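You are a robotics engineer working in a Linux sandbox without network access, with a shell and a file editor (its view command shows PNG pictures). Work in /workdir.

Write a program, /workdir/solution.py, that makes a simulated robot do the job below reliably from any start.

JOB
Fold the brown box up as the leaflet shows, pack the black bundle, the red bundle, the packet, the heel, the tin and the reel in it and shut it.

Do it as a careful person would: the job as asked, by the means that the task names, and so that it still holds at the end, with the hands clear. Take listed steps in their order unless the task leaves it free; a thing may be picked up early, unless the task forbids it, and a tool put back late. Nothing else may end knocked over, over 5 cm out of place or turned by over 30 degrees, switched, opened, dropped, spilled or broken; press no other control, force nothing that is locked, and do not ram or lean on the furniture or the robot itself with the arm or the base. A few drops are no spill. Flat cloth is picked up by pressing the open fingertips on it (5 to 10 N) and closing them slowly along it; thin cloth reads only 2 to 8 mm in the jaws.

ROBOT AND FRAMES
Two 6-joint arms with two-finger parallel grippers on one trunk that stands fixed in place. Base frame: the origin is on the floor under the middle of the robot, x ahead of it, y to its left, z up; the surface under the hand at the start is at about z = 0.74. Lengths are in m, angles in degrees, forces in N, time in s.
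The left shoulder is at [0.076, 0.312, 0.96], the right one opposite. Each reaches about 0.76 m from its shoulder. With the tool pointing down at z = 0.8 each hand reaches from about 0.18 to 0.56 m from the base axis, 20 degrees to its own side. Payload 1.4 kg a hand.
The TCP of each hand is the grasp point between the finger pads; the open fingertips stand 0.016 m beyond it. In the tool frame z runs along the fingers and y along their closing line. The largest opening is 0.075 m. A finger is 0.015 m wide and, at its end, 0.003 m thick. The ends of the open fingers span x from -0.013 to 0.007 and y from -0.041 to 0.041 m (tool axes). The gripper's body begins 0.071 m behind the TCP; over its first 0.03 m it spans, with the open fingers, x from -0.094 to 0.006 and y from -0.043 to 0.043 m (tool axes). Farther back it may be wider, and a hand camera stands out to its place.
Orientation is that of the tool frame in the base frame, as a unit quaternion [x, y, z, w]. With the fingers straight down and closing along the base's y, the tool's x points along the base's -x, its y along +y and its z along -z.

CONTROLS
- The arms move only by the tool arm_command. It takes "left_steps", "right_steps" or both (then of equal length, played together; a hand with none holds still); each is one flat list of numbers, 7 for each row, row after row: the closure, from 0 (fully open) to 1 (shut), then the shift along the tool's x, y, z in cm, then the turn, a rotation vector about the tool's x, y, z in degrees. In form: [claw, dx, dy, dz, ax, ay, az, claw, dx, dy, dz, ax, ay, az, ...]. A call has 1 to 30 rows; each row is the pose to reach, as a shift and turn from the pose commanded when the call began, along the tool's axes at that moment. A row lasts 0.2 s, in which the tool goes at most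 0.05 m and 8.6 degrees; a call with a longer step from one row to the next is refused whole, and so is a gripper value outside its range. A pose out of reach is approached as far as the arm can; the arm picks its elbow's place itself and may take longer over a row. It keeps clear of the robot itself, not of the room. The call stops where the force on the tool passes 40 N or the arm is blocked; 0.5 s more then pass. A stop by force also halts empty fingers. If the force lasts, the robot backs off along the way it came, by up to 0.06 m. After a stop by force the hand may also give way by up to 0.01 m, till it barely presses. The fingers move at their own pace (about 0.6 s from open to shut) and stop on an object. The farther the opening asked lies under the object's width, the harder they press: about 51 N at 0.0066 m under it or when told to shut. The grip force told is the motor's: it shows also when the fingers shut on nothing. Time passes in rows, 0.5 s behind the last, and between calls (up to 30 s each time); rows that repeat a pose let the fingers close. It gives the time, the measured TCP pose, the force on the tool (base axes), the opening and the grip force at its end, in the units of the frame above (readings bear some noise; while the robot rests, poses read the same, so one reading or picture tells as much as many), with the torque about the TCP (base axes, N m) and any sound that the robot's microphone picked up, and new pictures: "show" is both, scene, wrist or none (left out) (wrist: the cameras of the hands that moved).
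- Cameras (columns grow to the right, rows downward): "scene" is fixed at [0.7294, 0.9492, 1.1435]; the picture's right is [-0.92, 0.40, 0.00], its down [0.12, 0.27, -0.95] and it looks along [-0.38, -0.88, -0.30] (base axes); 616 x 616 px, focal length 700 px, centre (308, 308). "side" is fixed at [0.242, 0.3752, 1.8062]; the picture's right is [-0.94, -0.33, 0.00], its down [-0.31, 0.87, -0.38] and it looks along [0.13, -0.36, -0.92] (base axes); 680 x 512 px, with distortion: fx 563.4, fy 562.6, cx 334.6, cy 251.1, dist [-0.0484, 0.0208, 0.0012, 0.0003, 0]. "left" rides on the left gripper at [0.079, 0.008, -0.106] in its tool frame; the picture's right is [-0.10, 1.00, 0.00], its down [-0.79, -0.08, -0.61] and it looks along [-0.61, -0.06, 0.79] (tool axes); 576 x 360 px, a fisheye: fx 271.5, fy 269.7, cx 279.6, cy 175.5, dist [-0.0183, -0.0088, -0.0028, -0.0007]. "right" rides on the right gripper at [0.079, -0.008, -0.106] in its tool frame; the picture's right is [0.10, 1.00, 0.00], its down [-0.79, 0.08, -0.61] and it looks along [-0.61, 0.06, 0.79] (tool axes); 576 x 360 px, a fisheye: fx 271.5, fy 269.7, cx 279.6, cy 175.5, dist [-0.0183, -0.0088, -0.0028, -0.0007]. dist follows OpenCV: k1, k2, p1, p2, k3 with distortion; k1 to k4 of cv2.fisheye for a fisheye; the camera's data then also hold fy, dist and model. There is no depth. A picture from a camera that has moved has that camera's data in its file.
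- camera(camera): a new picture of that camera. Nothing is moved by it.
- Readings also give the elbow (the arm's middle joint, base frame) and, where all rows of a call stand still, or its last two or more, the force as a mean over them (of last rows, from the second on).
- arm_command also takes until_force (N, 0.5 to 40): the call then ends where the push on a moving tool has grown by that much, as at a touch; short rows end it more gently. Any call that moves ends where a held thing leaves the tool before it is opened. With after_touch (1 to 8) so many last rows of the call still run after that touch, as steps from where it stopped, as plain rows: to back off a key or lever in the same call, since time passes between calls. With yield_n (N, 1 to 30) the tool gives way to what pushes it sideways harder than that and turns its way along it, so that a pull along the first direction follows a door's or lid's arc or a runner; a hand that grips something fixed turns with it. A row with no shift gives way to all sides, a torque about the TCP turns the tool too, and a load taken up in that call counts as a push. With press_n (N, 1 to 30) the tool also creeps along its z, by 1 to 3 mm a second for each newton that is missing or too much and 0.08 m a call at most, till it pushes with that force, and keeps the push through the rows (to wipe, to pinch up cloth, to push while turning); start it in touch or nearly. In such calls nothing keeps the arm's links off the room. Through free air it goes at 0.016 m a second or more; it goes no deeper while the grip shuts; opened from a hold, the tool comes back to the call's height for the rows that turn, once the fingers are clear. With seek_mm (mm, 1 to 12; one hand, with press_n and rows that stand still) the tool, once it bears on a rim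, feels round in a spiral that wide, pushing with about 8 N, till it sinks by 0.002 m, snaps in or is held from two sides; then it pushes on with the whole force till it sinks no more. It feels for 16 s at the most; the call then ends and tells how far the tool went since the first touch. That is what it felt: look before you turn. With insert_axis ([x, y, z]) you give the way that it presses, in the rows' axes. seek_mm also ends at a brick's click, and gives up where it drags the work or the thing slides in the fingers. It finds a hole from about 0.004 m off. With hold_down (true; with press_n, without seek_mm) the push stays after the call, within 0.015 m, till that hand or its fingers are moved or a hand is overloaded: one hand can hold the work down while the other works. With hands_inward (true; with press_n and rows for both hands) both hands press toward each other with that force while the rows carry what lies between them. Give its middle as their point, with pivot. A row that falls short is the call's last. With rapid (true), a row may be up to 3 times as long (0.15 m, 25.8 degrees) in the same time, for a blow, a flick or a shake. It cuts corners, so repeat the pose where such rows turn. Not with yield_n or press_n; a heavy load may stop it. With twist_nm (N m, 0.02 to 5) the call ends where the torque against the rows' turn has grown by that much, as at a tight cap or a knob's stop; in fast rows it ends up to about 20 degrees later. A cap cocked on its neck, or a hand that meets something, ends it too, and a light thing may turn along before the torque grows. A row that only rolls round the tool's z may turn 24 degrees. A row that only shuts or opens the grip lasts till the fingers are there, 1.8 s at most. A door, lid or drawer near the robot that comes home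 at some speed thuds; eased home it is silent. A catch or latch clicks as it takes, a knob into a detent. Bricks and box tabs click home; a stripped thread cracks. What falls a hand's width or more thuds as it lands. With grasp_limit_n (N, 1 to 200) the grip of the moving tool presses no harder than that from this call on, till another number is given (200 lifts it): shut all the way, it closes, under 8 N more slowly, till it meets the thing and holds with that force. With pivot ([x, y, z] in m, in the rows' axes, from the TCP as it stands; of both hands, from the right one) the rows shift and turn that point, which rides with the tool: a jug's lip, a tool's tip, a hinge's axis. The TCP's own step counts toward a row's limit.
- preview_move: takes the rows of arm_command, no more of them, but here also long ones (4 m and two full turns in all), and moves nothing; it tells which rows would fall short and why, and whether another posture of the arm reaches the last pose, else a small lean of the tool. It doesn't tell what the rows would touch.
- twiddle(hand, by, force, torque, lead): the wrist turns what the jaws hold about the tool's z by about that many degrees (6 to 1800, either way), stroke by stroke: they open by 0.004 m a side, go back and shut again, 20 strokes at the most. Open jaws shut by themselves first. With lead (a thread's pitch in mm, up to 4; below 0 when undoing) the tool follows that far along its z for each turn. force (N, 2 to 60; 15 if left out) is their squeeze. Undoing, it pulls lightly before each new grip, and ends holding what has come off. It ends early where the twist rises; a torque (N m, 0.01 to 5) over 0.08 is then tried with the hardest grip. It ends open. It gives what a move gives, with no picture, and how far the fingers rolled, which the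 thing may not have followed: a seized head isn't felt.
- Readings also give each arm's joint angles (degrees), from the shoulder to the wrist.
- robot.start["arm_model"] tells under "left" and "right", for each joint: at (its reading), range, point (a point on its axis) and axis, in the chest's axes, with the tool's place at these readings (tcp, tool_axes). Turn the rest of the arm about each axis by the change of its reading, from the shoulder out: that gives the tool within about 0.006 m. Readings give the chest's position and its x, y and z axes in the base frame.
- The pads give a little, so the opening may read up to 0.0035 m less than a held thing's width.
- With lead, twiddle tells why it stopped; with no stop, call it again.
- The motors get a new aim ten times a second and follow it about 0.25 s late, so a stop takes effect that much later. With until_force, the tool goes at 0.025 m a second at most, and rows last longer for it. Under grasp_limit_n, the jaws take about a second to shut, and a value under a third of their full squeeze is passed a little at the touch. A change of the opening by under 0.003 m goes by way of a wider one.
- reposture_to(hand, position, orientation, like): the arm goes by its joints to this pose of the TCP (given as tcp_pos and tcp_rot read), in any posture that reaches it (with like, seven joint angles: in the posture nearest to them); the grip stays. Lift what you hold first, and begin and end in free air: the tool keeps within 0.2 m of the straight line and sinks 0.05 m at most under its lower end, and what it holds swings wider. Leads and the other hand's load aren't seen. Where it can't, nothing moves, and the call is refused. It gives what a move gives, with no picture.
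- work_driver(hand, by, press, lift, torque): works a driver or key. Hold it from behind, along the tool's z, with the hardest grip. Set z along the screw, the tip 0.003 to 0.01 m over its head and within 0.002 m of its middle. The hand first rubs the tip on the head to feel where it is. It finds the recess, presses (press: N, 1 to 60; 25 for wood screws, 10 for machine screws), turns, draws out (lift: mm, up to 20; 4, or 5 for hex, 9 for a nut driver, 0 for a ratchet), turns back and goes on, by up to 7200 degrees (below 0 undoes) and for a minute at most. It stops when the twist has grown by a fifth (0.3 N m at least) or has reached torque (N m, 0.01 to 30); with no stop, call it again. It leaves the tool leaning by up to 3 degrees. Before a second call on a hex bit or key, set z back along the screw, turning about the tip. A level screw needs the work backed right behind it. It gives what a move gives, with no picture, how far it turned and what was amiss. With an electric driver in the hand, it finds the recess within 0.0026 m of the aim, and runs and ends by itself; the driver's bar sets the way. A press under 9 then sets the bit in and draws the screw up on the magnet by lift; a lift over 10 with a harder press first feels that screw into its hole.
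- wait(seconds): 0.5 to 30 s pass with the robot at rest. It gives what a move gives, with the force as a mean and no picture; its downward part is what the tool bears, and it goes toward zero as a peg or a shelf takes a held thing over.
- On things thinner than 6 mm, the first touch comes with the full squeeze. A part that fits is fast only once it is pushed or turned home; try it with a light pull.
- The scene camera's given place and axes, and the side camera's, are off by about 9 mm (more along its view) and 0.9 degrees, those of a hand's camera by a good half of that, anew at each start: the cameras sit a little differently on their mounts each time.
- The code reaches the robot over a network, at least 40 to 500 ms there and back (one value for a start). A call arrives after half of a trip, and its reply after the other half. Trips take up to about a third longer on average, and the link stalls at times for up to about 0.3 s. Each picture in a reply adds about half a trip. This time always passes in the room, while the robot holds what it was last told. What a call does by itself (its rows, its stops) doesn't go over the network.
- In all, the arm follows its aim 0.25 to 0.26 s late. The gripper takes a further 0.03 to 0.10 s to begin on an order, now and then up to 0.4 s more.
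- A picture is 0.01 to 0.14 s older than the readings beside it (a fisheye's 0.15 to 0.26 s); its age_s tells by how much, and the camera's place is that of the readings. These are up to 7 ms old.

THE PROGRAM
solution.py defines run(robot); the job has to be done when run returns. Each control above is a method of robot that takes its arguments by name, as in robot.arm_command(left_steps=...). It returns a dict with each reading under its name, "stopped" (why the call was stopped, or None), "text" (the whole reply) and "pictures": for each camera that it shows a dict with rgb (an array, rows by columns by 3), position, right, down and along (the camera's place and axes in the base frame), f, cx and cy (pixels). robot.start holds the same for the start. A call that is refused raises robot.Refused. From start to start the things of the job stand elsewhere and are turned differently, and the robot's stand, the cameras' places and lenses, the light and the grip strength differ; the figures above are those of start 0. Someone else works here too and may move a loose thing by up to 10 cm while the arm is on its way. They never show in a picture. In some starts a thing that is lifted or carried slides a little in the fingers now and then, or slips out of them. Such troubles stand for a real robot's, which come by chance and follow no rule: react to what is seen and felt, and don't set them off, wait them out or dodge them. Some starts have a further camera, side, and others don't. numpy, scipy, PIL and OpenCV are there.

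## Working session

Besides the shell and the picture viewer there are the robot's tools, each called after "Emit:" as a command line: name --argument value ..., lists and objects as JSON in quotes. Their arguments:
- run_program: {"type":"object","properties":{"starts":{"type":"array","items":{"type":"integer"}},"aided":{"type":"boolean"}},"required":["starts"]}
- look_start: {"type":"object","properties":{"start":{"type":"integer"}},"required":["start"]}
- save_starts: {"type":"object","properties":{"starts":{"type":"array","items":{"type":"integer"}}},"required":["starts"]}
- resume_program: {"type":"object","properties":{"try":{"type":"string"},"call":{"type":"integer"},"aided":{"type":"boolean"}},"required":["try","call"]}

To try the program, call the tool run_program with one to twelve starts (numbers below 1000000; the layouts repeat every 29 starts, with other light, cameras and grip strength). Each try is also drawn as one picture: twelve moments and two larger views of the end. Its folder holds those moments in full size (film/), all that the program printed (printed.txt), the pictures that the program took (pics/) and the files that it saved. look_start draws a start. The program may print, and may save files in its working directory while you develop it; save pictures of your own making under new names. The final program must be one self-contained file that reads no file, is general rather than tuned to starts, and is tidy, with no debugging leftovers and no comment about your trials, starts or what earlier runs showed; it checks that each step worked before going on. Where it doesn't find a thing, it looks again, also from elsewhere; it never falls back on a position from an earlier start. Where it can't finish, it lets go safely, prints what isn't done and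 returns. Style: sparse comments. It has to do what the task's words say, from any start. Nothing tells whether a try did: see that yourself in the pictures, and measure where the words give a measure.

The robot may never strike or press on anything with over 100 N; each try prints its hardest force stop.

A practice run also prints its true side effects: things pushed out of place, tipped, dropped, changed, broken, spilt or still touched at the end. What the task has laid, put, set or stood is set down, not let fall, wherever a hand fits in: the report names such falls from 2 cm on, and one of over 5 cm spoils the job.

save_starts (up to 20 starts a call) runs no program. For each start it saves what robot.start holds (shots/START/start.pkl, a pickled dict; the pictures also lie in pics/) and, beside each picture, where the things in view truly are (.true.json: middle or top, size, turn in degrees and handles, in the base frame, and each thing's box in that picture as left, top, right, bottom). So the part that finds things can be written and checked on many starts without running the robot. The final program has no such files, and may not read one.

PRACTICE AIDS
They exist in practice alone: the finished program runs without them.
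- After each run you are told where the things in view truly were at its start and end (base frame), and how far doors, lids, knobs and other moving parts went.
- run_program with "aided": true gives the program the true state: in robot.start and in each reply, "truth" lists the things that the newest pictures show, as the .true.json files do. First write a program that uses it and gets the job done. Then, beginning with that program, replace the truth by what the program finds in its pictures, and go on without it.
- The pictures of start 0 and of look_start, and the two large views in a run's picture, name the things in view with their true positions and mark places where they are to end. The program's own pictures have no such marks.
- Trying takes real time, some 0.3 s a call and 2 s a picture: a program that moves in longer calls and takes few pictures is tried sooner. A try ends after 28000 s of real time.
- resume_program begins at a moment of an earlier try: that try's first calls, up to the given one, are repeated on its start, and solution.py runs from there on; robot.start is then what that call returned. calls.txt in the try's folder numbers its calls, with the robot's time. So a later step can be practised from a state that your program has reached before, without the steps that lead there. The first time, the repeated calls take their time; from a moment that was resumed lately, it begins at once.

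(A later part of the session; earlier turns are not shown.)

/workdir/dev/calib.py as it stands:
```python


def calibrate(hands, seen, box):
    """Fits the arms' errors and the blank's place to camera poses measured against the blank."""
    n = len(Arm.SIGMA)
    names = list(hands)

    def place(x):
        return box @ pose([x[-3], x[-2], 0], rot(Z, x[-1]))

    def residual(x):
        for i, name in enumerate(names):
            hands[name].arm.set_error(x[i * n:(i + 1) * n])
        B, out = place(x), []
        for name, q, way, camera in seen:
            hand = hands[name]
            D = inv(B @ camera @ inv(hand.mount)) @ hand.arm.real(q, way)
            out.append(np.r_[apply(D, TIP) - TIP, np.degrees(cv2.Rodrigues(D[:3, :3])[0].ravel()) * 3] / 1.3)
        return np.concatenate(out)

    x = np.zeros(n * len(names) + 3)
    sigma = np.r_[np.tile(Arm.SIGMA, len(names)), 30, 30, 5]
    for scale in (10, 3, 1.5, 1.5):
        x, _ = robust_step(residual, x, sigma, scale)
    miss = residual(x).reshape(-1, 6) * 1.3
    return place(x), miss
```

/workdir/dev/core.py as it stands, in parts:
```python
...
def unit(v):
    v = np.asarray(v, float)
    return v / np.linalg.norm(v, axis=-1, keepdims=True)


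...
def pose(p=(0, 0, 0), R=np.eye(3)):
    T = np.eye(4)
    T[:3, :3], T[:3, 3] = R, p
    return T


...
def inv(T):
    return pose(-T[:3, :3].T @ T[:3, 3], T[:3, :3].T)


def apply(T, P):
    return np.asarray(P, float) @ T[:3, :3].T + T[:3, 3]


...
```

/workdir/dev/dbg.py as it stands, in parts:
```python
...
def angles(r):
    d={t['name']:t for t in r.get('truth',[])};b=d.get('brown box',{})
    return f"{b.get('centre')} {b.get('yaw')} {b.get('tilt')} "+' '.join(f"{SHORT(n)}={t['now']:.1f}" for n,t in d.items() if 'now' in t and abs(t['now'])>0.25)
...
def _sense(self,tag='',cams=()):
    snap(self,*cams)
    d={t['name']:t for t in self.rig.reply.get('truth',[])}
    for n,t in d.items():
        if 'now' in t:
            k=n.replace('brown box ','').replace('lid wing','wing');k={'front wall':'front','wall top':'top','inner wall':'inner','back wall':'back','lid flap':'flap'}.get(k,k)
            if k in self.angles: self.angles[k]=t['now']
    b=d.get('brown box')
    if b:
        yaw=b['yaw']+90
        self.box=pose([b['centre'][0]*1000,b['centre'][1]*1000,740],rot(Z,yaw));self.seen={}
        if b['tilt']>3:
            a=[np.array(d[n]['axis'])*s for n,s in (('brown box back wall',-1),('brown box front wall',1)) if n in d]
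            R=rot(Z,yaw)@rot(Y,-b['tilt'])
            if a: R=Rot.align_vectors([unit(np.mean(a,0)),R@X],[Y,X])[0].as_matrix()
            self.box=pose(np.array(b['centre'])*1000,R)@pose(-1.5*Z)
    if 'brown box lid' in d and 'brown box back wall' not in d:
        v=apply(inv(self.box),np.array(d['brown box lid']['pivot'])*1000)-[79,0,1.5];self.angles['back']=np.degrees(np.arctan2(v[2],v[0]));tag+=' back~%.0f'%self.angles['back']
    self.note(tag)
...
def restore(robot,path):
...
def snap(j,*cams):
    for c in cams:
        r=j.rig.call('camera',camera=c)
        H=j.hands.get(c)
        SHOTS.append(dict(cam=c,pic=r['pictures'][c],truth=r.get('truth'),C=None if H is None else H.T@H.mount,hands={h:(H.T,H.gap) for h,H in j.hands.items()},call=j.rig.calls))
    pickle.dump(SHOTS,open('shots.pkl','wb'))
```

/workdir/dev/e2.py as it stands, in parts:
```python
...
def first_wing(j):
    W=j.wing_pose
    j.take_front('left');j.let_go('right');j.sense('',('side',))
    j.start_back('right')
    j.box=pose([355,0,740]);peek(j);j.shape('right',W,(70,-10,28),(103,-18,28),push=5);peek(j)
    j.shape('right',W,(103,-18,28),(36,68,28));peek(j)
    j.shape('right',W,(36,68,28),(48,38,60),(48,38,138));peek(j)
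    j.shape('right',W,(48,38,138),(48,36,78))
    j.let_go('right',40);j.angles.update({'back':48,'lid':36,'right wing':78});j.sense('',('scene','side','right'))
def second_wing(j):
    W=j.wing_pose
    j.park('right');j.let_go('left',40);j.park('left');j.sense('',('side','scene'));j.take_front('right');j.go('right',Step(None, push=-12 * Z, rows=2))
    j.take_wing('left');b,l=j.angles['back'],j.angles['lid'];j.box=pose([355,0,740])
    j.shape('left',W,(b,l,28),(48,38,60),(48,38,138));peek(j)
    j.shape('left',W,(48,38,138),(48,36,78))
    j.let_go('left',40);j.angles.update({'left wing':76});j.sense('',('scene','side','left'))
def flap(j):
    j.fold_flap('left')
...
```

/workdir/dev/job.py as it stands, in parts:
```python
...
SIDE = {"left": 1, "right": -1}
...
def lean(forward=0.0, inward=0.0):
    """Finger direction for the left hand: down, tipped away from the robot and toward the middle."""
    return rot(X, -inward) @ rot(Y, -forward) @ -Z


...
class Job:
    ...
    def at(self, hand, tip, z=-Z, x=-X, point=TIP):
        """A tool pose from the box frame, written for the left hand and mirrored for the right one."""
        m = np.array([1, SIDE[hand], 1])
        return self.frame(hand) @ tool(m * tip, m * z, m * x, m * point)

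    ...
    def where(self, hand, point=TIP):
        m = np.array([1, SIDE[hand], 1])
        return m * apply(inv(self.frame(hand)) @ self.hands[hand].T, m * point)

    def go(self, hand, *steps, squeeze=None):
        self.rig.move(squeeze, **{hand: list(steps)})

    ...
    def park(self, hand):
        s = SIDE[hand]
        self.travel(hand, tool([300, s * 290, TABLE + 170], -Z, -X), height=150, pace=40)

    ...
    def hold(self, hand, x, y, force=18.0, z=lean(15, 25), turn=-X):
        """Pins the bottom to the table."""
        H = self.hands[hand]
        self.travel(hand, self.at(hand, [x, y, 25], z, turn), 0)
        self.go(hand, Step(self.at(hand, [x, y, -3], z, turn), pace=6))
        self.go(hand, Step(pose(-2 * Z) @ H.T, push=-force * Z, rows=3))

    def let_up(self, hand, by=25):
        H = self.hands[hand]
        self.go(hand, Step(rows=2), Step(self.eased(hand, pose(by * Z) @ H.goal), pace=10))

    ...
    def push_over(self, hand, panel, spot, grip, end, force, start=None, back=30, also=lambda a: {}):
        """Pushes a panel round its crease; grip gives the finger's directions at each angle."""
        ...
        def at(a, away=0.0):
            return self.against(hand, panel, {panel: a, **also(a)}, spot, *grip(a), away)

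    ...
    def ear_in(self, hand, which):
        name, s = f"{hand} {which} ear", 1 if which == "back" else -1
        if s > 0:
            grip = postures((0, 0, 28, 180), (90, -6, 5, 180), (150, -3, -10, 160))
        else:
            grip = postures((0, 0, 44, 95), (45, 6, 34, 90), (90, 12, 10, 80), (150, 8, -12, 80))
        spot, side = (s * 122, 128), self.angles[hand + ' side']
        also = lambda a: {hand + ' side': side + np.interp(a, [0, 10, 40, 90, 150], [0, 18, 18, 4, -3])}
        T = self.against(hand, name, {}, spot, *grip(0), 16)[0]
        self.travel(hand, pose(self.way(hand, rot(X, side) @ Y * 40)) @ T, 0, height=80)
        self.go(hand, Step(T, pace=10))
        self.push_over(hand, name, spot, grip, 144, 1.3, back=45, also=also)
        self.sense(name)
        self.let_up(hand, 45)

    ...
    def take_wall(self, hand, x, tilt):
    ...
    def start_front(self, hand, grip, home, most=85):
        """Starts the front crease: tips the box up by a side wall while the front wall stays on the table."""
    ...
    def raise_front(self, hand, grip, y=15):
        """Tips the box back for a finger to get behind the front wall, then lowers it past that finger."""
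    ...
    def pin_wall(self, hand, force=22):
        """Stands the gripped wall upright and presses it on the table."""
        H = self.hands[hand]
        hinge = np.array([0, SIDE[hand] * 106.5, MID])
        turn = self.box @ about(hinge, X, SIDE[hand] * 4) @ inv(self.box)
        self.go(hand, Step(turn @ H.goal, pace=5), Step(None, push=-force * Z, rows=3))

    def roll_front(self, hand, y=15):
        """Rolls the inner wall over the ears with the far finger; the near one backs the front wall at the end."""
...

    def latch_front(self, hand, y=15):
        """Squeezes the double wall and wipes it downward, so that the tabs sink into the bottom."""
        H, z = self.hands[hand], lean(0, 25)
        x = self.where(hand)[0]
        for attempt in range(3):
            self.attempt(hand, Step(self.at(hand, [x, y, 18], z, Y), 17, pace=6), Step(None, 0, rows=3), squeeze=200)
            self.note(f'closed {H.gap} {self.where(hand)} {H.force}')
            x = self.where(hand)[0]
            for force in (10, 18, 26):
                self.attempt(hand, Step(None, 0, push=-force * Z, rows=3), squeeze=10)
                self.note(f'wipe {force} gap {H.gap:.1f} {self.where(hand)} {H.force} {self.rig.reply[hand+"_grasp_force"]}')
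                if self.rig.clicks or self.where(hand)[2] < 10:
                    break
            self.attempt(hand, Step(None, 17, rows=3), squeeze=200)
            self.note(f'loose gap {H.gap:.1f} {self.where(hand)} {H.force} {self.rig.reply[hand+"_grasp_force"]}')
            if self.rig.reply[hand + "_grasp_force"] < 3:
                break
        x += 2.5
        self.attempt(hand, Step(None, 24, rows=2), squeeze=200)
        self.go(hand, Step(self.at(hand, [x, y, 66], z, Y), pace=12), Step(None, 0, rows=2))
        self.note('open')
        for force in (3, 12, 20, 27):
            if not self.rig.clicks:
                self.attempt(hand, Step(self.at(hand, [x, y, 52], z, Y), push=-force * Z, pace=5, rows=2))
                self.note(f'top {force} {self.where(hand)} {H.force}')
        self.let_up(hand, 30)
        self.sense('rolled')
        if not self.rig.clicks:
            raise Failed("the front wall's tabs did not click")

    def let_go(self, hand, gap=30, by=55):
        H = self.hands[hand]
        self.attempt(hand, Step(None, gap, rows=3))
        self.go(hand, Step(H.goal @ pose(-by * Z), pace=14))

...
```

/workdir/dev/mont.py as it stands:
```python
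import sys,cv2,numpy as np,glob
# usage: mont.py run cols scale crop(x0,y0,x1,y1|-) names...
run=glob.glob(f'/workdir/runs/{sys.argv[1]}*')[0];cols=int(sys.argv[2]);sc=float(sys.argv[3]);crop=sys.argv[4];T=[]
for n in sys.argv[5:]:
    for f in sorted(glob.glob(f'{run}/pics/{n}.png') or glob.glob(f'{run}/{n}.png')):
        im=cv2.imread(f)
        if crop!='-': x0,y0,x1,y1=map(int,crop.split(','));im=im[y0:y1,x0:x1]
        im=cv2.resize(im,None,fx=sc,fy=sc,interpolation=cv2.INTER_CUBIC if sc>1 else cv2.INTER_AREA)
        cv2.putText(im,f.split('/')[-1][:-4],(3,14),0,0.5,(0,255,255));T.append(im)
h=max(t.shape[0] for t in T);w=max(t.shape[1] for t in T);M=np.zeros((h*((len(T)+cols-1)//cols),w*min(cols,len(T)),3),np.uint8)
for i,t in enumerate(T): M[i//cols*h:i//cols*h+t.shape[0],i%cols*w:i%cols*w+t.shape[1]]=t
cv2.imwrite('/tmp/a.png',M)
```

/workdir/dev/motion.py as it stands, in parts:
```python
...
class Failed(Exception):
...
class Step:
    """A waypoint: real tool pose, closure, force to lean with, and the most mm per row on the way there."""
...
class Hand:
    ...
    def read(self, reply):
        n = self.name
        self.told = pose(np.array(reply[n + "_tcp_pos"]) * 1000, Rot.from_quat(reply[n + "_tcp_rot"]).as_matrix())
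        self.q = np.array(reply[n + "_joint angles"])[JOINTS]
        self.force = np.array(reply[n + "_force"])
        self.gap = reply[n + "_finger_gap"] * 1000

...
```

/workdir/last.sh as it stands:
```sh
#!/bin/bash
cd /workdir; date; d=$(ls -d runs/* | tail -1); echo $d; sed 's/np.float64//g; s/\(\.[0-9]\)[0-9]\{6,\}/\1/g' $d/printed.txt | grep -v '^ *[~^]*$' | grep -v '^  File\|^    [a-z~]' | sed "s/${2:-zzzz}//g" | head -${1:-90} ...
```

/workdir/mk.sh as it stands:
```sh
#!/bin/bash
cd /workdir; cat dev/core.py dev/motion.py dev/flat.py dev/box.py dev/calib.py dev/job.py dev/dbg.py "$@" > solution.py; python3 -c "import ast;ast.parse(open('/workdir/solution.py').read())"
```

Emit:
resume_program --try "runs/042_start10" --call 142 --aided true

```text
start 10: the program crashed; ended at 305 s after 14 calls; force stops 0; side effects: fb box right side is still touched; picture: runs/054_start10/film.png
truly, at the start (base frame, m): brown box middle [0.392, 0.04, 0.741], turned -90.0 degrees; black bundle middle [0.257, 0.29, 0.75], turned 21.0 degrees; brown box inside top [0.393, 0.04, 0.743], turned -90.0 degrees; red bundle middle [0.434, -0.251, 0.75], turned -116.0 degrees; packet middle [0.478, 0.25, 0.751], turned 163.0 degrees; heel middle [0.68, -0.226, 0.751], turned 73.0 degrees; tin middle [0.585, -0.205, 0.75], turned -2.0 degrees; reel middle [0.565, 0.24, 0.755], turned 147.0 degrees; yellow duster middle [0.373, -0.577, 0.74]; pink sock middle [0.64, -0.682, 0.743]; brown box left front ear middle [0.287, 0.172, 0.741], turned to -0.0 degrees (shut 90.0, open 0.0); brown box left side middle [0.392, 0.171, 0.741], turned to 0.0 degrees (shut 90.0, open 0.0)
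truly, at the end (base frame, m): brown box middle [0.36, -0.011, 0.741], turned -94.0 degrees; black bundle middle [0.257, 0.29, 0.75], turned 21.0 degrees; brown box inside top [0.362, -0.011, 0.743], turned -94.0 degrees; red bundle middle [0.434, -0.251, 0.75], turned -116.0 degrees; packet middle [0.478, 0.25, 0.751], turned 163.0 degrees; heel middle [0.68, -0.226, 0.751], turned 73.0 degrees; tin middle [0.585, -0.205, 0.75], turned -2.0 degrees; reel middle [0.565, 0.24, 0.755], turned 147.0 degrees; brown box right side middle [0.353, -0.117, 0.766], turned to 91.2 degrees (shut 90.0, open 0.0); brown box wall top middle [0.284, -0.006, 0.792], turned to 70.2 degrees (shut 90.0, open 0.0); brown box inner wall middle [0.289, -0.006, 0.769], turned to 106.2 degrees (shut 90.0, open 0.0); brown box front wall middle [0.281, -0.005, 0.766], turned to 89.6 degrees (shut 90.0, open 0.0); brown box right back ear middle [0.432, -0.095, 0.765], turned to 87.0 degrees (shut 90.0, open 0.0); brown box left side middle [0.368, 0.096, 0.766], turned to 88.3 degrees (shut 90.0, open 0.0); brown box back wall middle [0.464, -0.018, 0.742], turned to 0.4 degrees (shut 90.0, open 0.0); brown box left back ear middle [0.447, 0.063, 0.767], turned to 78.6 degrees (shut 90.0, open 0.0)
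truly, parts that move: brown box left front ear turns from 90 (shut) to 0 (open) degrees: -0 at the start, -0 to -0 on the way, -0 at the end; brown box left side turns from 90 (shut) to 0 (open) degrees: 0 at the start, 0 to 88.3 on the way, 88.3 at the end; brown box right side turns from 90 (shut) to 0 (open) degrees: 91.2 at the start, 91.2 to 91.2 on the way, 91.2 at the end; brown box right back ear turns from 90 (shut) to 0 (open) degrees: 87 at the start, 87 to 87 on the way, 87 at the end; brown box inner wall turns from 90 (shut) to 0 (open) degrees: 107.3 at the start, 106.2 to 110.9 on the way, 106.2 at the end; brown box wall top turns from 90 (shut) to 0 (open) degrees: 70 at the start, 69.2 to 70.6 on the way, 70.2 at the end; brown box front wall turns from 90 (shut) to 0 (open) degrees: 89.7 at the start, 89.6 to 90 on the way, 89.6 at the end; brown box back wall turns from 90 (shut) to 0 (open) degrees: 0.3 at the start, 0.3 to 0.4 on the way, 0.4 at the end
restore mismatch left [-1.8 -3.8  3.8 -3.6 -5.  -0.3] (np.float64(7.328028384224518), np.float64(6.262944500002088))
#143  [0.36, -0.011, 0.741] -94.0 0 Rside=91.2 Rbear=87.0 innerwall=107.3 walltop=70.0 fwall=89.7 bwall=0.3 Lbear=78.6
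#147 closed 8.5 [-76.1  14.2  13.3] [ 2.9 -4.6 -0.4] [0.36, -0.011, 0.742] -94.0 0 Rside=91.2 fwall=90.0 innerwall=110.9 walltop=69.2 Rbear=87.0 Lside=88.3 bwall=0.4 Lbear=78.6
#148 wipe 10 gap 9.3 [-79.1  15.6   9.9] [ 1.8 -0.5 10.8] 13.1 [0.36, -0.011, 0.741] -94.0 0 Rside=91.2 fwall=90.0 innerwall=109.5 walltop=70.6 Rbear=87.0 Lside=88.3 bwall=0.3 Lbear=78.6
#149 loose gap 17.3 [-71.9  11.5  16.9] [-0.1  0.7 -0.9] 0.1 [0.36, -0.011, 0.741] -94.0 0 Rside=91.2 innerwall=107.5 fwall=89.7 walltop=69.9 Rbear=87.0 Lside=88.3 bwall=0.4 Lbear=78.6
#151 open [0.36, -0.011, 0.741] -94.0 0 Rside=91.2 walltop=69.9 innerwall=107.1 fwall=89.7 Rbear=87.0 Lside=88.3 bwall=0.4 Lbear=78.6
#152 top 3 [-78.6  19.8  53.7] [-0.8  2.   7.8] [0.36, -0.011, 0.741] -94.0 0 Rside=91.2 walltop=70.1 innerwall=106.8 fwall=89.7 Rbear=87.0 Lside=88.3 bwall=0.4 Lbear=78.6
#153 top 12 [-79.5  19.8  52.6] [-2.3  1.3 19.3] [0.36, -0.011, 0.741] -94.0 0 Rside=91.2 walltop=70.2 innerwall=106.6 fwall=89.7 Rbear=87.0 Lside=88.3 bwall=0.4 Lbear=78.6
#154 top 20 [-83.7  23.5  48.4] [-1.6 -0.5 25. ] [0.36, -0.011, 0.741] -94.0 0 Rside=91.2 walltop=70.3 innerwall=106.5 fwall=89.6 Rbear=87.0 Lside=88.3 bwall=0.4 Lbear=78.6
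#155 top 27 [-86.2  24.1  46.1] [ 0.9  0.  30.2] [0.36, -0.011, 0.741] -94.0 0 Rside=91.2 walltop=70.4 innerwall=106.3 fwall=89.6 Rbear=87.0 Lside=88.3 bwall=0.4 Lbear=78.6
#156 rolled [0.36, -0.011, 0.741] -94.0 0 Rside=91.2 walltop=70.2 innerwall=106.2 fwall=89.6 Rbear=87.0 Lside=88.3 bwall=0.4 Lbear=78.6
Traceback (most recent call last):
  File "solution.py", line 1079, in run
    j.latch_front('left');j.sense('',('side','left'));first_wing(j);j.save('f');second_wing(j);j.save('g');flap(j);j.park('left');j.sense('',('scene','side','left','right'));j.save('h')
    ~~~~~~~~~~~~~^^^^^^^^
  File "solution.py", line 878, in latch_front
    raise Failed("the front wall's tabs did not click")
<run_path>.Failed: the front wall's tabs did not click
```

```bash
cd /workdir && ./last.sh 90 ' \([LR]side\|[LR]bear\|[LR]fear\|fwall\|innerwall\)=[0-9.]*' | tail -n +14
```

```text
Traceback (most recent call last):
<run_path>.Failed: the front wall's tabs did not click
```

```bash
cd /workdir && python3 - <<'E'
s=open('dev/job.py').read()
a=s.index('    def latch_front(self');b=s.index('    def let_go')
s=s[:a]+'''    def latch_front(self, hand, y=15):
        """Squeezes the double wall and wipes it downward, so that the tabs sink into the bottom."""
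        H, z = self.hands[hand], lean(0, 25)
        x = self.where(hand)[0]
        for attempt in range(4):
            self.attempt(hand, Step(self.at(hand, [x, y, 22], z, Y), 15, pace=6), Step(None, 0, rows=3), squeeze=200)
            self.note(f'closed {H.gap} {self.where(hand)} {H.force}')
            x = self.where(hand)[0]
            for force in (12, 18, 24, 28):
                self.attempt(hand, Step(None, 0, push=-force * Z, rows=3), squeeze=10)
                self.note(f'wipe {force} gap {H.gap:.1f} {self.where(hand)} {H.force} {self.rig.reply[hand+"_grasp_force"]}')
                if self.rig.clicks >= 2:
                    break
            self.attempt(hand, Step(None, 15, rows=3), squeeze=200)
            if self.rig.clicks >= 2:
                break
        else:
            raise Failed("the front wall's tabs did not click")
        x += 2.5
        self.attempt(hand, Step(None, 24, rows=2), squeeze=200)
        self.go(hand, Step(self.at(hand, [x, y, 66], z, Y), pace=12), Step(None, 0, rows=2))
        self.note('open')
        for force in (3, 18):
            self.attempt(hand, Step(self.at(hand, [x, y, 52], z, Y), push=-force * Z, pace=5, rows=2))
            self.note(f'top {force} {self.where(hand)} {H.force}')
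        self.let_up(hand, 30)
        self.sense('rolled')

'''+s[b:]
open('dev/job.py','w').write(s)
E
./mk.sh dev/e2.py
```

```text
(no output)
```

Emit:
resume_program --try "runs/042_start10" --call 142 --aided true

```text
start 10: the program crashed; ended at 375 s after 55 calls; force stops 0; side effects: fb box front is still touched; fb box inner is still touched; picture: runs/055_start10/film.png
truly, at the start (base frame, m): brown box middle [0.392, 0.04, 0.741], turned -90.0 degrees; black bundle middle [0.257, 0.29, 0.75], turned 21.0 degrees; brown box inside top [0.393, 0.04, 0.743], turned -90.0 degrees; red bundle middle [0.434, -0.251, 0.75], turned -116.0 degrees; packet middle [0.478, 0.25, 0.751], turned 163.0 degrees; heel middle [0.68, -0.226, 0.751], turned 73.0 degrees; tin middle [0.585, -0.205, 0.75], turned -2.0 degrees; reel middle [0.565, 0.24, 0.755], turned 147.0 degrees; yellow duster middle [0.373, -0.577, 0.74]; pink sock middle [0.64, -0.682, 0.743]; brown box left front ear middle [0.287, 0.172, 0.741], turned to -0.0 degrees (shut 90.0, open 0.0); brown box left side middle [0.392, 0.171, 0.741], turned to 0.0 degrees (shut 90.0, open 0.0)
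truly, at the end (base frame, m): brown box middle [0.342, 0.018, 0.742], turned -97.0 degrees; black bundle middle [0.257, 0.29, 0.75], turned 21.0 degrees; brown box inside top [0.344, 0.018, 0.744], turned -97.0 degrees; red bundle middle [0.434, -0.251, 0.75], turned -116.0 degrees; packet middle [0.478, 0.25, 0.751], turned 163.0 degrees; heel middle [0.68, -0.226, 0.751], turned 73.0 degrees; tin middle [0.585, -0.205, 0.75], turned -2.0 degrees; reel middle [0.565, 0.24, 0.755], turned 147.0 degrees; brown box right side middle [0.328, -0.087, 0.767], turned to 91.0 degrees (shut 90.0, open 0.0); brown box wall top middle [0.266, 0.028, 0.791], turned to 87.8 degrees (shut 90.0, open 0.0); brown box inner wall middle [0.27, 0.028, 0.767], turned to 92.7 degrees (shut 90.0, open 0.0); brown box front wall middle [0.263, 0.029, 0.766], turned to 89.5 degrees (shut 90.0, open 0.0); brown box left lid wing middle [0.54, 0.115, 0.804], turned to 0.1 degrees (shut 90.0, open 0.0); brown box left back ear middle [0.431, 0.087, 0.768], turned to 81.5 degrees (shut 90.0, open 0.0); brown box right back ear middle [0.408, -0.069, 0.767], turned to 86.8 degrees (shut 90.0, open 0.0); brown box left side middle [0.356, 0.124, 0.767], turned to 89.0 degrees (shut 90.0, open 0.0)
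truly, parts that move: brown box left front ear turns from 90 (shut) to 0 (open) degrees: -0 at the start, -0 to 90 on the way, 89.6 at the end; brown box left side turns from 90 (shut) to 0 (open) degrees: 0 at the start, 0 to 89.2 on the way, 89 at the end; brown box right side turns from 90 (shut) to 0 (open) degrees: 91.2 at the start, 91 to 91.6 on the way, 91 at the end; brown box right back ear turns from 90 (shut) to 0 (open) degrees: 87 at the start, 86.8 to 87.1 on the way, 86.8 at the end; brown box inner wall turns from 90 (shut) to 0 (open) degrees: 107.3 at the start, 91.1 to 110.6 on the way, 92.7 at the end; brown box wall top turns from 90 (shut) to 0 (open) degrees: 70 at the start, 69.5 to 88.8 on the way, 87.8 at the end; brown box front wall turns from 90 (shut) to 0 (open) degrees: 89.7 at the start, 89.4 to 90.5 on the way, 89.5 at the end; brown box back wall turns from 90 (shut) to 0 (open) degrees: 0.3 at the start, -0.3 to 9.3 on the way, 9.2 at the end
2.2 fwall=90.1 walltop=88.4 Rbear=87.1 Rside=91.1
      left off [-3.6  1.3 -3.3] [-0.   1.3 -0.3] F [-0.5 -2.1 20. ] tau [ 0.2  5.5  5.2  1.5  1.4 -0.1]
      right off [ -6.2  -6.9 -15.3] [-1.   3.4 -1.4] F [-0.7 -3.2  2.8] tau [ 0.8  0.6  0.5 -0.6 -0.  -0.2]
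#177 (48, 38, 138) [0.344, -0.01, 0.746] -94.0 2 Lfear=90.0 Rlwing=134.5 Lside=89.1 innerwall=92.1 fwall=90.5 walltop=88.5 lid=55.0
#178  back~34 [0.344, -0.01, 0.746] -94.0 2 Lfear=90.0 Rlwing=134.5 Lside=89.1 innerwall=92.1 fwall=90.5 walltop=88.5 lid=55.0
      left off [-4.3  2.2 -3.4] [-0.   0.9 -1.2] F [-3.4 -0.7 23.6] tau [0.3 5.7 5.  1.4 1.5 0.1]
      right off [-1.4 -5.3 -8. ] [-1.7  1.8  0.8] F [-0.1 -4.1 -2.3] tau [ 0.7  1.2 -3.1  0.4 -0.2  0.6]
   OFF 179 right 25 mm 5.2 deg [ 29.5  11.2 136.6 -21.6 105.9  13.9] [ 0.9 -1.1 -2.4]
#179 (48, 36, 78) [0.344, -0.009, 0.745] -95.0 2 Lfear=90.0 Rlwing=76.7 Lside=89.1 innerwall=92.0 fwall=90.5 walltop=88.6 Rbear=87.1 lid=54.5
#184  [0.343, -0.01, 0.742] -95.0 0 Lfear=89.6 Lside=89.1 innerwall=92.0 fwall=90.0 walltop=88.6 Rlwing=69.2 Lbear=81.8 Rbear=87.1
== saved f at call 184
#190  [0.341, 0.019, 0.741] -96.0 0 Lside=89.0 Lfear=89.6 Rside=91.1 Lbear=81.6 walltop=87.5 Rbear=86.8 Rlwing=69.0 innerwall=91.7
#192 front grip 8.5 [0.341, 0.018, 0.742] -97.0 0 Rside=91.1 walltop=87.7 innerwall=92.8 fwall=89.5 Rbear=86.8 Lfear=89.6 bwall=9.2 Lside=89.0
#196 before wing [0.342, 0.018, 0.742] -97.0 1 Rside=91.0 walltop=87.8 innerwall=92.8 fwall=89.5 Rbear=86.8 Lfear=89.6 Lbear=81.5
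#197 wing grip 0.0 [0.342, 0.018, 0.742] -97.0 1 Rside=91.0 walltop=87.8 innerwall=92.7 fwall=89.5 Lbear=81.5 Rbear=86.8 Lside=89.0
Traceback (most recent call last):
  File "solution.py", line 1077, in run
    j.latch_front('left');j.sense('',('side','left'));first_wing(j);j.save('f');second_wing(j);j.save('g');flap(j);j.park('left');j.sense('',('scene','side','left','right'));j.save('h')
                                                                                ~~~~~~~~~~~^^^
  File "solution.py", line 1067, in second_wing
    j.take_wing('left');b,l=j.angles['back'],j.angles['lid'];j.box=pose([355,0,740])
    ~~~~~~~~~~~^^^^^^^^
  File "solution.py", line 901, in take_wing
    assert self.hands[hand].gap>1
           ^^^^^^^^^^^^^^^^^^^^^^
AssertionError
```

```bash
cd /workdir && ./last.sh 90 ' \([LR]side\|[LR]bear\|[LR]fear\|fwall\|innerwall\)=[0-9.]*'
```

```text
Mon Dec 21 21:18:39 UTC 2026
runs/055_start10
restore mismatch left [-1.8 -3.8  3.8 -3.6 -5.  -0.3] ((7.3), (6.2))
#143  [0.36, -0.011, 0.741] -94.0 0 walltop=70.0 bwall=0.3
#147 closed 8.5 [-74.2  14.9  15.7] [ 3.1 -4.6 -0.6] [0.361, -0.01, 0.743] -94.0 1 walltop=69.5 bwall=0.5
#148 wipe 12 gap 9.0 [-77.6  17.   11. ] [ 0.6 -1.  11. ] 13.3 [0.361, -0.01, 0.741] -94.0 0 walltop=73.0 bwall=0.5
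   SOUND 149 heard: click, click
#149 wipe 18 gap 9.5 [-78.4  19.1   2.9] [ 1.9 -2.5 12.2] 11.9 [0.361, -0.01, 0.741] -94.0 0 walltop=80.4 bwall=0.5
#152 open [0.36, -0.01, 0.741] -94.0 0 walltop=80.1 bwall=0.4
#153 top 3 [-74.1  19.5  53.7] [-0.6  2.2 12.3] [0.36, -0.01, 0.741] -94.0 0 walltop=81.2 bwall=0.4
#154 top 18 [-78.3  22.3  49.8] [ 0.6  0.5 23.6] [0.36, -0.01, 0.741] -94.0 0 walltop=87.3 bwall=0.4
#155 rolled [0.36, -0.01, 0.741] -94.0 0 walltop=88.0 bwall=0.4
#157  [0.36, -0.01, 0.741] -94.0 0 walltop=88.0 bwall=0.4
#159 front grip 8.8 [0.36, -0.01, 0.741] -94.0 0 walltop=88.8 bwall=0.4
#162  [0.361, -0.012, 0.742] -95.0 0 walltop=88.8
   OFF 163 left 8 mm 6.5 deg [ 28.   20.1 147.3 -16.1  48.5 -85. ] [-0.7 -1.4  4.9]
#167 before wing back~1 [0.357, -0.029, 0.779] -117.0 27 walltop=88.4 lid=-0.7
#168 wing grip 2.0 [0.356, -0.03, 0.78] -117.0 27 Rlwing=27.0 walltop=88.4 lid=-1.1
 true [357.6 -29.3 777.7] [ -5.4 -26.7 -26.7] planned [347.6 -32.7 783.1] [ -6.8 -27.4 -27.4]
#171 lowered back~13 [0.345, -0.012, 0.751] -94.0 5 Rlwing=24.7 walltop=88.4 lid=39.3
#172  back~13 [0.345, -0.012, 0.751] -94.0 5 Rlwing=24.7 walltop=88.4 lid=39.3
      left off [-3.7  1.3 -2.7] [-0.1  0.9 -0.8] F [-2.7  0.1 24.2] tau [0.2 5.8 5.  1.4 1.5 0. ]
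      right off [ 6.4 -9.4 -8. ] [-2.2 -1.2 -0.7] F [ 4.5 -3.3 -1.2] tau [ 1.4 -2.7  1.8  0.5 -0.5  0.5]
#173 (103, -18, 28) [0.335, -0.016, 0.752] -99.0 5 Rlwing=24.4 walltop=88.4 lid=58.1
#174  back~20 [0.335, -0.016, 0.752] -99.0 5 Rlwing=24.4 walltop=88.4 lid=58.1
      left off [-6.9  2.1 -3. ] [-0.3 -0.1 -3.7] F [-0.5  1.3 23.4] tau [0.2 6.  4.9 1.2 1.6 0.7]
      right off [ 10.8 -19.3  -8.8] [-3.4 -1.2 -3.3] F [ 5.9 -5.3 -1.5] tau [ 3.1 -1.6  2.9  0.8 -0.9  0.7]
#175 (36, 68, 28) [0.347, -0.009, 0.744] -93.0 2 Rlwing=27.3 walltop=88.4
#176  [0.347, -0.009, 0.744] -93.0 2 Rlwing=27.3 walltop=88.4
      left off [-3.6  1.3 -3.3] [-0.   1.3 -0.3] F [-0.5 -2.1 20. ] tau [ 0.2  5.5  5.2  1.5  1.4 -0.1]
      right off [ -6.2  -6.9 -15.3] [-1.   3.4 -1.4] F [-0.7 -3.2  2.8] tau [ 0.8  0.6  0.5 -0.6 -0.  -0.2]
#177 (48, 38, 138) [0.344, -0.01, 0.746] -94.0 2 Rlwing=134.5 walltop=88.5 lid=55.0
#178  back~34 [0.344, -0.01, 0.746] -94.0 2 Rlwing=134.5 walltop=88.5 lid=55.0
      left off [-4.3  2.2 -3.4] [-0.   0.9 -1.2] F [-3.4 -0.7 23.6] tau [0.3 5.7 5.  1.4 1.5 0.1]
      right off [-1.4 -5.3 -8. ] [-1.7  1.8  0.8] F [-0.1 -4.1 -2.3] tau [ 0.7  1.2 -3.1  0.4 -0.2  0.6]
   OFF 179 right 25 mm 5.2 deg [ 29.5  11.2 136.6 -21.6 105.9  13.9] [ 0.9 -1.1 -2.4]
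#179 (48, 36, 78) [0.344, -0.009, 0.745] -95.0 2 Rlwing=76.7 walltop=88.6 lid=54.5
#184  [0.343, -0.01, 0.742] -95.0 0 walltop=88.6 Rlwing=69.2
== saved f at call 184
#190  [0.341, 0.019, 0.741] -96.0 0 walltop=87.5 Rlwing=69.0
#192 front grip 8.5 [0.341, 0.018, 0.742] -97.0 0 walltop=87.7 bwall=9.2
#196 before wing [0.342, 0.018, 0.742] -97.0 1 walltop=87.8
#197 wing grip 0.0 [0.342, 0.018, 0.742] -97.0 1 walltop=87.8
Traceback (most recent call last):
AssertionError
```

```bash
cd /workdir
sed 's/np.float64//g' runs/036*/printed.txt | cut -c1-190 | head -40; grep -n "def run" -A14 runs/036*/solution.py | tail -22; grep -n "def run" -A14 runs/030*/solution.py | tail -22
```

```text
#60  [0.376, -0.006, 0.741] -89.0 0 Lside=76.0 Lfear=-1.0 Lbear=-1.0 Rside=72.2
 press ((-2.9115452930053465), 1.3) [-41.6  87.8  33.3] [-1.3 -0.4  1.1]
#68 pressed [0.376, -0.006, 0.741] -89.0 0 Rfear=145.9 Rside=62.8 Lbear=-1.0
#69 right front ear [0.376, -0.006, 0.741] -89.0 0 Rfear=88.3 Lbear=-1.0 Rside=62.9
 press ((-9.801506066573209), 1.3) [37.  97.1 32.2] [ 2.9  2.2 -1.2]
#75 pressed [0.376, -0.006, 0.741] -89.0 0 Rbear=162.0 Rside=63.0 Lbear=-1.0 Rfear=77.6 Lside=75.9
#76 right back ear [0.376, -0.006, 0.741] -89.0 0 Rbear=106.0 Lbear=-1.0 Rside=63.0 Lside=75.9
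#83  [0.376, -0.006, 0.741] -89.0 0 Rbear=87.3 Rside=62.8 Lbear=-1.0 Lside=75.9
 press ((1.2365599008660624), 1.3) [-46.4  81.8  24.9] [-1.4 -1.6 -0.7]
#88 pressed [0.375, -0.006, 0.741] -89.0 0 Lfear=139.8 Rbear=87.3 Lside=70.1
#89 left front ear [0.375, -0.006, 0.741] -89.0 0 Lfear=89.2 Rbear=87.3 Lside=70.1
 press ((-12.024901391258313), 1.3) [33.3 88.1 18.5] [ 3.1 -1.7 -0.6]
#95 pressed [0.375, -0.006, 0.741] -89.0 0 Lbear=153.0 Lside=73.2 Rbear=87.2 Lfear=74.0 Rside=62.8
#96 left back ear [0.375, -0.006, 0.741] -89.0 0 Lbear=80.0 Rbear=87.2 Lside=71.6 Rside=62.8
#101  [0.375, -0.006, 0.742] -89.0 0 Rbear=87.2 Rside=62.8 Lbear=80.0 Rfear=77.5 Lside=71.6
== saved c at call 101
 wall grip 1.9 [-23.7 115.7  16.6] [ -26.  -113.1   14.4]
#104 gripped [0.376, -0.007, 0.742] -90.0 0 Rside=84.9 Rfear=77.5 Rbear=87.3 bwall=0.4 Lfear=73.9
#105 tipped [0.403, -0.004, 0.823] -88.0 83 Rside=88.0 Rfear=88.6 Rbear=87.3 fwall=79.3 walltop=1.8 innerwall=1.4 bwall=-1.6 Lfear=85.4
#106 down [0.351, -0.003, 0.743] -90.0 1 Rside=85.0 Rfear=78.7 Rbear=87.3 fwall=34.5 walltop=1.3 bwall=0.8 innerwall=1.4 Lfear=73.2
== saved d at call 106
Traceback (most recent call last):
  File "solution.py", line 898, in run
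    j.raise_front('left',g);j.pin_wall('right');j.sense('pinned',('side',))
    ~~~~~~~~~~~~~^^^^^^^^^^
  File "solution.py", line 774, in raise_front
    self.go(other, wall)
    ~~~~~~~^^^^^^^^^^^^^
  File "solution.py", line 582, in go
    self.rig.move(**{hand: list(steps)})
    ~~~~~~~~~~~~~^^^^^^^^^^^^^^^^^^^^^^^
  File "solution.py", line 366, in move
    tracks[n] += self.hands[n].rows(plan[i])
                 ~~~~~~~~~~~~~~~~~~^^^^^^^^^
  File "solution.py", line 324, in rows
    raise Failed(f"the {self.name} arm cannot reach {B[:3, 3].round()} {q.round()} {room}")
890:def run(robot):
891-    j=restore(robot,'030*/b');j.rig.reply=robot.start;j.sense('',('side',))
892-    j.hold('left',112,30,15,lean(15,22))
893-    for w in ('front','back'): j.ear_in('right',w)
894-    j.let_up('left',60);j.park('left');j.hold('right',112,30,15,lean(15,22));j.sense('',('side',))
895-    for w in ('front','back'): j.ear_in('left',w)
896-    j.let_up('right',60);j.park('left');j.sense('',('side','scene'));j.save('c')
897-    g=j.grip=j.take_wall('right',-26,-19);j.start_front('right',g,pose([355,0,740]));j.save('d')
898-    j.raise_front('left',g);j.pin_wall('right');j.sense('pinned',('side',))
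899-    j.roll_front('left');j.park('left');j.sense('',('side','scene'));j.save('e')
856:def run(robot):
857-    j=Job(robot);j.box=load_cal(j.rig,10)
858-    j.park('right');j.park('left')
859-    j.sense('start',('side',))
860-    j.pinch_ear('left');j.slide('left',pose([368,0,740]));j.sense('slid')
861-    g=j.side_up('left');j.push_over('left','left side',(10,145),g,135,5,back=70);j.sense('rest')
862-    j.let_up('left',50);j.let_up('right');j.park('left');j.sense('',('side',));j.save('a')
863-    j.pinch_ear('right');j.sense()
864-    g=j.side_up('right');j.push_over('right','right side',(10,145),g,140,6,back=70);j.sense('rest')
865-    j.let_up('right',50);j.park('right');j.let_up('left');j.sense('',('side',));j.save('b')
866-    j.hold('left',112,30,15,lean(15,22))
867-    for w in ('front','back'): j.ear_in('right',w)
868-    j.let_up('left',60);j.park('left');j.hold('right',112,30,15,lean(15,22));j.sense('',('side',))
869-    for w in ('front','back'): j.ear_in('left',w)
870-    j.let_up('right',60);j.park('left');j.sense('',('side','scene'));j.save('c')
```

```bash
cd /workdir && python3 - <<'E'
s=open('dev/dbg.py').read()
s=s.replace("""    snap(self,*cams)
    d={t['name']:t for t in self.rig.reply.get('truth',[])}""","""    d={t['name']:t for t in self.rig.reply.get('truth',[])}
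    for c in cams:
        snap(self,c);d.update({t['name']:t for t in self.rig.reply.get('truth',[])})
    self.rig.reply=dict(self.rig.reply,truth=list(d.values()))""")
s=s.replace("""    if 'brown box lid' in d and""","""    for w in ('left','right'):
        t=d.get(f'brown box {w} lid wing')
        if t and 'brown box lid' not in d and 'brown box back wall' not in d:
            u=inv(self.box)[:3,:3]@np.array(t['axis'])*SIDE[w];tot=np.degrees(np.arctan2(u[2],u[0]));v=apply(inv(self.box),np.array(t['pivot'])*1000)-[79,0,1.5]-73.7*unit(u)
            self.angles['back']=np.degrees(np.arctan2(v[2],v[0]));self.angles['lid']=tot-self.angles['back'];tag+=' back~%.0f lid~%.0f'%(self.angles['back'],self.angles['lid'])
    if 'brown box lid' in d and""")
open('dev/dbg.py','w').write(s)
s=open('dev/job.py').read()
s=s.replace("self.push_over(hand, name, spot, grip, 144, 1.3, back=45, also=also)","self.push_over(hand, name, spot, grip, 162 if s > 0 else 146, 1.3, back=55, also=also)")
open('dev/job.py','w').write(s)
s=open('dev/e2.py').read()
a=s.index('def run(')
s=s[:a]+'''def ears(j):
    j.hold('left',112,30,15,lean(15,22))
    for w in ('front','back'): j.ear_in('right',w)
    j.let_up('left',60);j.park('left');j.hold('right',112,30,15,lean(15,22));j.sense('',('side','left'))
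    for w in ('front','back'): j.ear_in('left',w)
    j.let_up('right',60);j.park('left');j.sense('',('side','scene','left','right'));j.save('c')
def front(j):
    g=j.grip=j.take_wall('right',2,-10);j.start_front('right',g,pose([348,0,740]));j.sense('',('side','scene','left','right'));j.save('d')
    j.raise_front('left',g);j.pin_wall('right');j.sense('pinned',('side',))
    j.roll_front('left');j.sense('',('side','scene','left'));j.save('e')
def run(robot):
    j=restore(robot,'030*/b');j.rig.reply=robot.start;j.sense('',('side','scene','left','right'))
    ears(j);front(j)
    first_wing(j);j.save('f');second_wing(j);j.save('g');flap(j);j.park('left');j.sense('',('scene','side','left','right'));j.save('h')
'''
s=s.replace("(103,-18,28),push=5","(96,-10,28),push=3.5").replace("(103,-18,28)","(96,-10,28)")
open('dev/e2.py','w').write(s)
E
./mk.sh dev/e2.py
```

```text
(no output)
```

Emit:
resume_program --try "runs/030_start10" --call 59 --aided true

```text
start 10: the program crashed; ended at 249 s after 59 calls; force stops 0; side effects: fb box inner is still touched; fb box right side is still touched; picture: runs/056_start10/film.png
truly, at the start (base frame, m): brown box middle [0.392, 0.04, 0.741], turned -90.0 degrees; black bundle middle [0.257, 0.29, 0.75], turned 21.0 degrees; brown box inside top [0.393, 0.04, 0.743], turned -90.0 degrees; red bundle middle [0.434, -0.251, 0.75], turned -116.0 degrees; packet middle [0.478, 0.25, 0.751], turned 163.0 degrees; heel middle [0.68, -0.226, 0.751], turned 73.0 degrees; tin middle [0.585, -0.205, 0.75], turned -2.0 degrees; reel middle [0.565, 0.24, 0.755], turned 147.0 degrees; yellow duster middle [0.373, -0.577, 0.74]; pink sock middle [0.64, -0.682, 0.743]; brown box left front ear middle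 [0.287, 0.172, 0.741], turned to -0.0 degrees (shut 90.0, open 0.0); brown box left side middle [0.392, 0.171, 0.741], turned to 0.0 degrees (shut 90.0, open 0.0)
truly, at the end (base frame, m): brown box middle [0.315, -0.01, 0.8], turned -91.0 degrees; black bundle middle [0.257, 0.29, 0.75], turned 21.0 degrees; brown box inside top [0.317, -0.01, 0.801], turned -91.0 degrees; red bundle middle [0.434, -0.251, 0.75], turned -116.0 degrees; packet middle [0.478, 0.25, 0.751], turned 163.0 degrees; heel middle [0.68, -0.226, 0.751], turned 73.0 degrees; tin middle [0.584, -0.207, 0.75], turned -1.0 degrees; reel middle [0.565, 0.24, 0.755], turned 147.0 degrees; brown box right side middle [0.318, -0.118, 0.825], turned to 86.3 degrees (shut 90.0, open 0.0); brown box inner wall middle [0.167, -0.006, 0.854], turned to -3.7 degrees (shut 90.0, open 0.0); brown box right back ear middle [0.396, -0.092, 0.807], turned to 83.1 degrees (shut 90.0, open 0.0); brown box wall top middle [0.192, -0.007, 0.844], turned to -3.3 degrees (shut 90.0, open 0.0); brown box front wall middle [0.216, -0.008, 0.83], turned to 15.7 degrees (shut 90.0, open 0.0); brown box right front ear middle [0.239, -0.087, 0.845], turned to 77.6 degrees (shut 90.0, open 0.0); brown box left front ear middle [0.243, 0.08, 0.85], turned to 74.0 degrees (shut 90.0, open 0.0); brown box back wall middle [0.416, -0.012, 0.778], turned to 5.5 degrees (shut 90.0, open 0.0)
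truly, parts that move: brown box left front ear turns from 90 (shut) to 0 (open) degrees: -0 at the start, -1 to 141.8 on the way, 74 at the end; brown box left side turns from 90 (shut) to 0 (open) degrees: 0 at the start, 0 to 76 on the way, 72.7 at the end; brown box front wall turns from 90 (shut) to 0 (open) degrees: 0 at the start, 0 to 62.2 on the way, 15.7 at the end; brown box back wall turns from 90 (shut) to 0 (open) degrees: 0 at the start, -1.4 to 22.8 on the way, 5.5 at the end; brown box wall top turns from 90 (shut) to 0 (open) degrees: -0 at the start, -3.3 to 1.4 on the way, -3.3 at the end; brown box left back ear turns from 90 (shut) to 0 (open) degrees: -1 at the start, -1 to 169.7 on the way, 88.6 at the end; brown box right side turns from 90 (shut) to 0 (open) degrees: 72.2 at the start, 53.7 to 89 on the way, 86.3 at the end; brown box inner wall turns from 90 (shut) to 0 (open) degrees: -0 at the start, -3.7 to 1.4 on the way, -3.7 at the end
 101 left 28 mm 3.1 deg [29.9 67.2 36.4 80.6 86.7 24.2] [-0.3 -0.7 -1.4]
#107  [0.377, -0.007, 0.742] -89.0 0 Rbear=94.6 Rside=56.7 Lbear=89.1 Rfear=78.2 Lside=72.7
== saved c at call 107
 wall grip 2.1 [ -2.2 118.7  13.3] [   2.  -114.5   13.6]
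#110 gripped [0.355, -0.011, 0.743] -91.0 1 Rside=85.7 Rbear=83.1 Rfear=77.9 bwall=-1.2 fwall=1.0 Lbear=88.7
#111 tipped [0.402, -0.008, 0.811] -88.0 62 Rside=89.0 Rbear=83.1 Rfear=87.5 bwall=-1.4 fwall=62.2 walltop=1.4 innerwall=1.4
#112 down [0.325, -0.006, 0.772] -89.0 23 Rside=85.3 Rbear=83.1 Rfear=77.6 bwall=22.8 fwall=27.3 walltop=1.3
#116  [0.325, -0.006, 0.772] -89.0 23 Rside=85.3 Rbear=83.1 Rfear=77.6 bwall=22.8 fwall=27.3 walltop=1.3
== saved d at call 116
#117 back [0.295, -0.01, 0.794] -88.0 18 Rside=79.3 Rbear=83.1 Rfear=77.6 bwall=10.4 fwall=27.3 walltop=1.3 Lbear=88.6
   STOP 118 ['left'] ["left hand out of reach, approached as far as the arm can: row 21 (row 21: the arm would meet the robot's body; short by 0.013 m and 2.0 degrees)"] | []
Traceback (most recent call last):
  File "solution.py", line 1092, in run
    ears(j);front(j)
            ~~~~~^^^
  File "solution.py", line 1088, in front
    j.raise_front('left',g);j.pin_wall('right');j.sense('pinned',('side',))
    ~~~~~~~~~~~~~^^^^^^^^^^
  File "solution.py", line 793, in raise_front
    self.travel(hand, finger.T, 0, height=170, pace=10)
    ~~~~~~~~~~~^^^^^^^^^^^^^^^^^^^^^^^^^^^^^^^^^^^^^^^^
  File "solution.py", line 623, in travel
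    self.go(hand, Step(up, pace=20), Step(over, gap, pace=40, swing=True), Step(T, pace=pace))
    ~~~~~~~^^^^^^^^^^^^^^^^^^^^^^^^^^^^^^^^^^^^^^^^^^^^^^^^^^^^^^^^^^^^^^^^^^^^^^^^^^^^^^^^^^^
  File "solution.py", line 599, in go
    self.rig.move(squeeze, **{hand: list(steps)})
    ~~~~~~~~~~~~~^^^^^^^^^^^^^^^^^^^^^^^^^^^^^^^^
  File "solution.py", line 385, in move
    self.send(rows[i:i + 30], squeeze)
    ~~~~~~~~~^^^^^^^^^^^^^^^^^^^^^^^^^
  File "solution.py", line 1040, in _send1
    try: _send0(self,rows,*a)
         ~~~~~~^^^^^^^^^^^^^^
  File "solution.py", line 409, in send
    raise Stopped(str(reply["stopped"] or short))
<run_path>.Stopped: ["left hand out of reach, approached as far as the arm can: row 21 (row 21: the arm would meet the robot's body; short by 0.013 m and 2.0 degrees)"]
```

```bash
cd /workdir && ./last.sh 130 ' \(xx\)=[0-9.]*'
```

```text
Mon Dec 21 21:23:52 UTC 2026
runs/056_start10
#63  [0.376, -0.006, 0.741] -89.0 0 Lside=76.0 Lfear=-1.0 Lbear=-1.0 Rside=72.2
 press ((-3.5), 1.3) [-39.8  89.3  32.8] [-1.5 -1.   1.1]
#71 pressed [0.377, -0.007, 0.741] -90.0 0 Rfear=147.2 Rside=62.5 Lbear=-1.0
#72 right front ear [0.377, -0.007, 0.741] -90.0 0 Rfear=81.7 Lbear=-1.0 Rside=62.6
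 press ((-7.5), 1.3) [ 28.9 107.2  28.5] [ 2.7  1.4 -0.8]
#78 pressed [0.377, -0.007, 0.741] -90.0 0 Rbear=172.0 Rside=53.7 Lbear=-1.0 Rfear=78.3 Lside=75.9
#79 right back ear [0.377, -0.007, 0.741] -90.0 0 Rbear=114.9 Rside=56.0 Lbear=-1.0 Lside=75.9 Rfear=78.3
   OFF 81 left 31 mm 3.4 deg [27.6 47.5 80.5 27.9 77.7 33.7] [ 0.   0.3 -1.2]
#87  [0.377, -0.007, 0.741] -89.0 0 Rbear=94.6 Rside=56.7 Lbear=-1.0 Lside=75.9
 press ((0.1), 1.3) [-45.   84.2  25.2] [ 0.4 -1.9 -0.8]
#92 pressed [0.377, -0.007, 0.741] -89.0 0 Lfear=141.8 Lside=70.3 Rbear=94.6
#93 left front ear [0.377, -0.007, 0.741] -89.0 0 Lfear=82.6 Rbear=94.6 Lside=70.3
 press ((-4.6), 1.3) [31.9 97.4 19.4] [ 1.5 -0.6  0. ]
#99 pressed [0.377, -0.007, 0.741] -89.0 0 Lbear=161.5 Lside=72.7 Rbear=94.6 Lfear=74.8 Rside=56.7
#100 left back ear [0.377, -0.007, 0.741] -89.0 0 Lbear=93.7 Rbear=94.6 Lside=71.8 Rside=56.7 Lfear=74.8
   OFF 101 left 28 mm 3.1 deg [29.9 67.2 36.4 80.6 86.7 24.2] [-0.3 -0.7 -1.4]
#107  [0.377, -0.007, 0.742] -89.0 0 Rbear=94.6 Rside=56.7 Lbear=89.1 Rfear=78.2 Lside=72.7
== saved c at call 107
 wall grip 2.1 [ -2.2 118.7  13.3] [   2.  -114.5   13.6]
#110 gripped [0.355, -0.011, 0.743] -91.0 1 Rside=85.7 Rbear=83.1 Rfear=77.9 bwall=-1.2 fwall=1.0 Lbear=88.7
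#111 tipped [0.402, -0.008, 0.811] -88.0 62 Rside=89.0 Rbear=83.1 Rfear=87.5 bwall=-1.4 fwall=62.2 walltop=1.4 innerwall=1.4
#112 down [0.325, -0.006, 0.772] -89.0 23 Rside=85.3 Rbear=83.1 Rfear=77.6 bwall=22.8 fwall=27.3 walltop=1.3
#116  [0.325, -0.006, 0.772] -89.0 23 Rside=85.3 Rbear=83.1 Rfear=77.6 bwall=22.8 fwall=27.3 walltop=1.3
== saved d at call 116
#117 back [0.295, -0.01, 0.794] -88.0 18 Rside=79.3 Rbear=83.1 Rfear=77.6 bwall=10.4 fwall=27.3 walltop=1.3 Lbear=88.6
   STOP 118 ['left'] ["left hand out of reach, approached as far as the arm can: row 21 (row 21: the arm would meet the robot's body; short by 0.013 m and 2.0 degrees)"] | []
Traceback (most recent call last):
<run_path>.Stopped: ["left hand out of reach, approached as far as the arm can: row 21 (row 21: the arm would meet the robot's body; short by 0.013 m and 2.0 degrees)"]
```

```bash
cd /workdir && ls runs/056*/film runs/056*/pics | grep -v json | tr '\n' ' '; tail -22 runs/056*/calls.txt | cut -c1-150;  python3 dev/mont.py 056 2 2.4 150,150,480,400 '13[0-9]_scene' '14*_scene' 'film/08*' 'film/09*'
```

```text
runs/056_start10/film: 00_108s.png 01_109s.png 02_128s.png 03_135s.png 04_153s.png 05_162s.png 06_183s.png 07_197s.png 08_221s.png 09_221s.png 10_242s.png 11_249s.png  runs/056_start10/pics: 077_side.png 078_side.png 079_scene.png 080_left.png 081_right.png 111_side.png 112_left.png 133_side.png 134_scene.png 135_left.png 136_right.png 143_side.png 144_scene.png 145_left.png 146_right.png 97 205.1 s arm_command
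98 208.7 s arm_command
99 209.7 s arm_command
100 213.0 s arm_command
101 215.0 s arm_command
102 217.4 s arm_command
103 220.9 s arm_command
104 221.0 s camera
105 221.1 s camera
106 221.3 s camera
107 221.4 s camera
108 223.7 s arm_command
109 227.2 s arm_command
110 229.1 s arm_command
111 235.0 s arm_command
112 241.5 s arm_command
113 241.5 s camera
114 241.7 s camera
115 241.8 s camera
116 242.0 s camera
117 244.3 s arm_command
118 249.2 s arm_command
```

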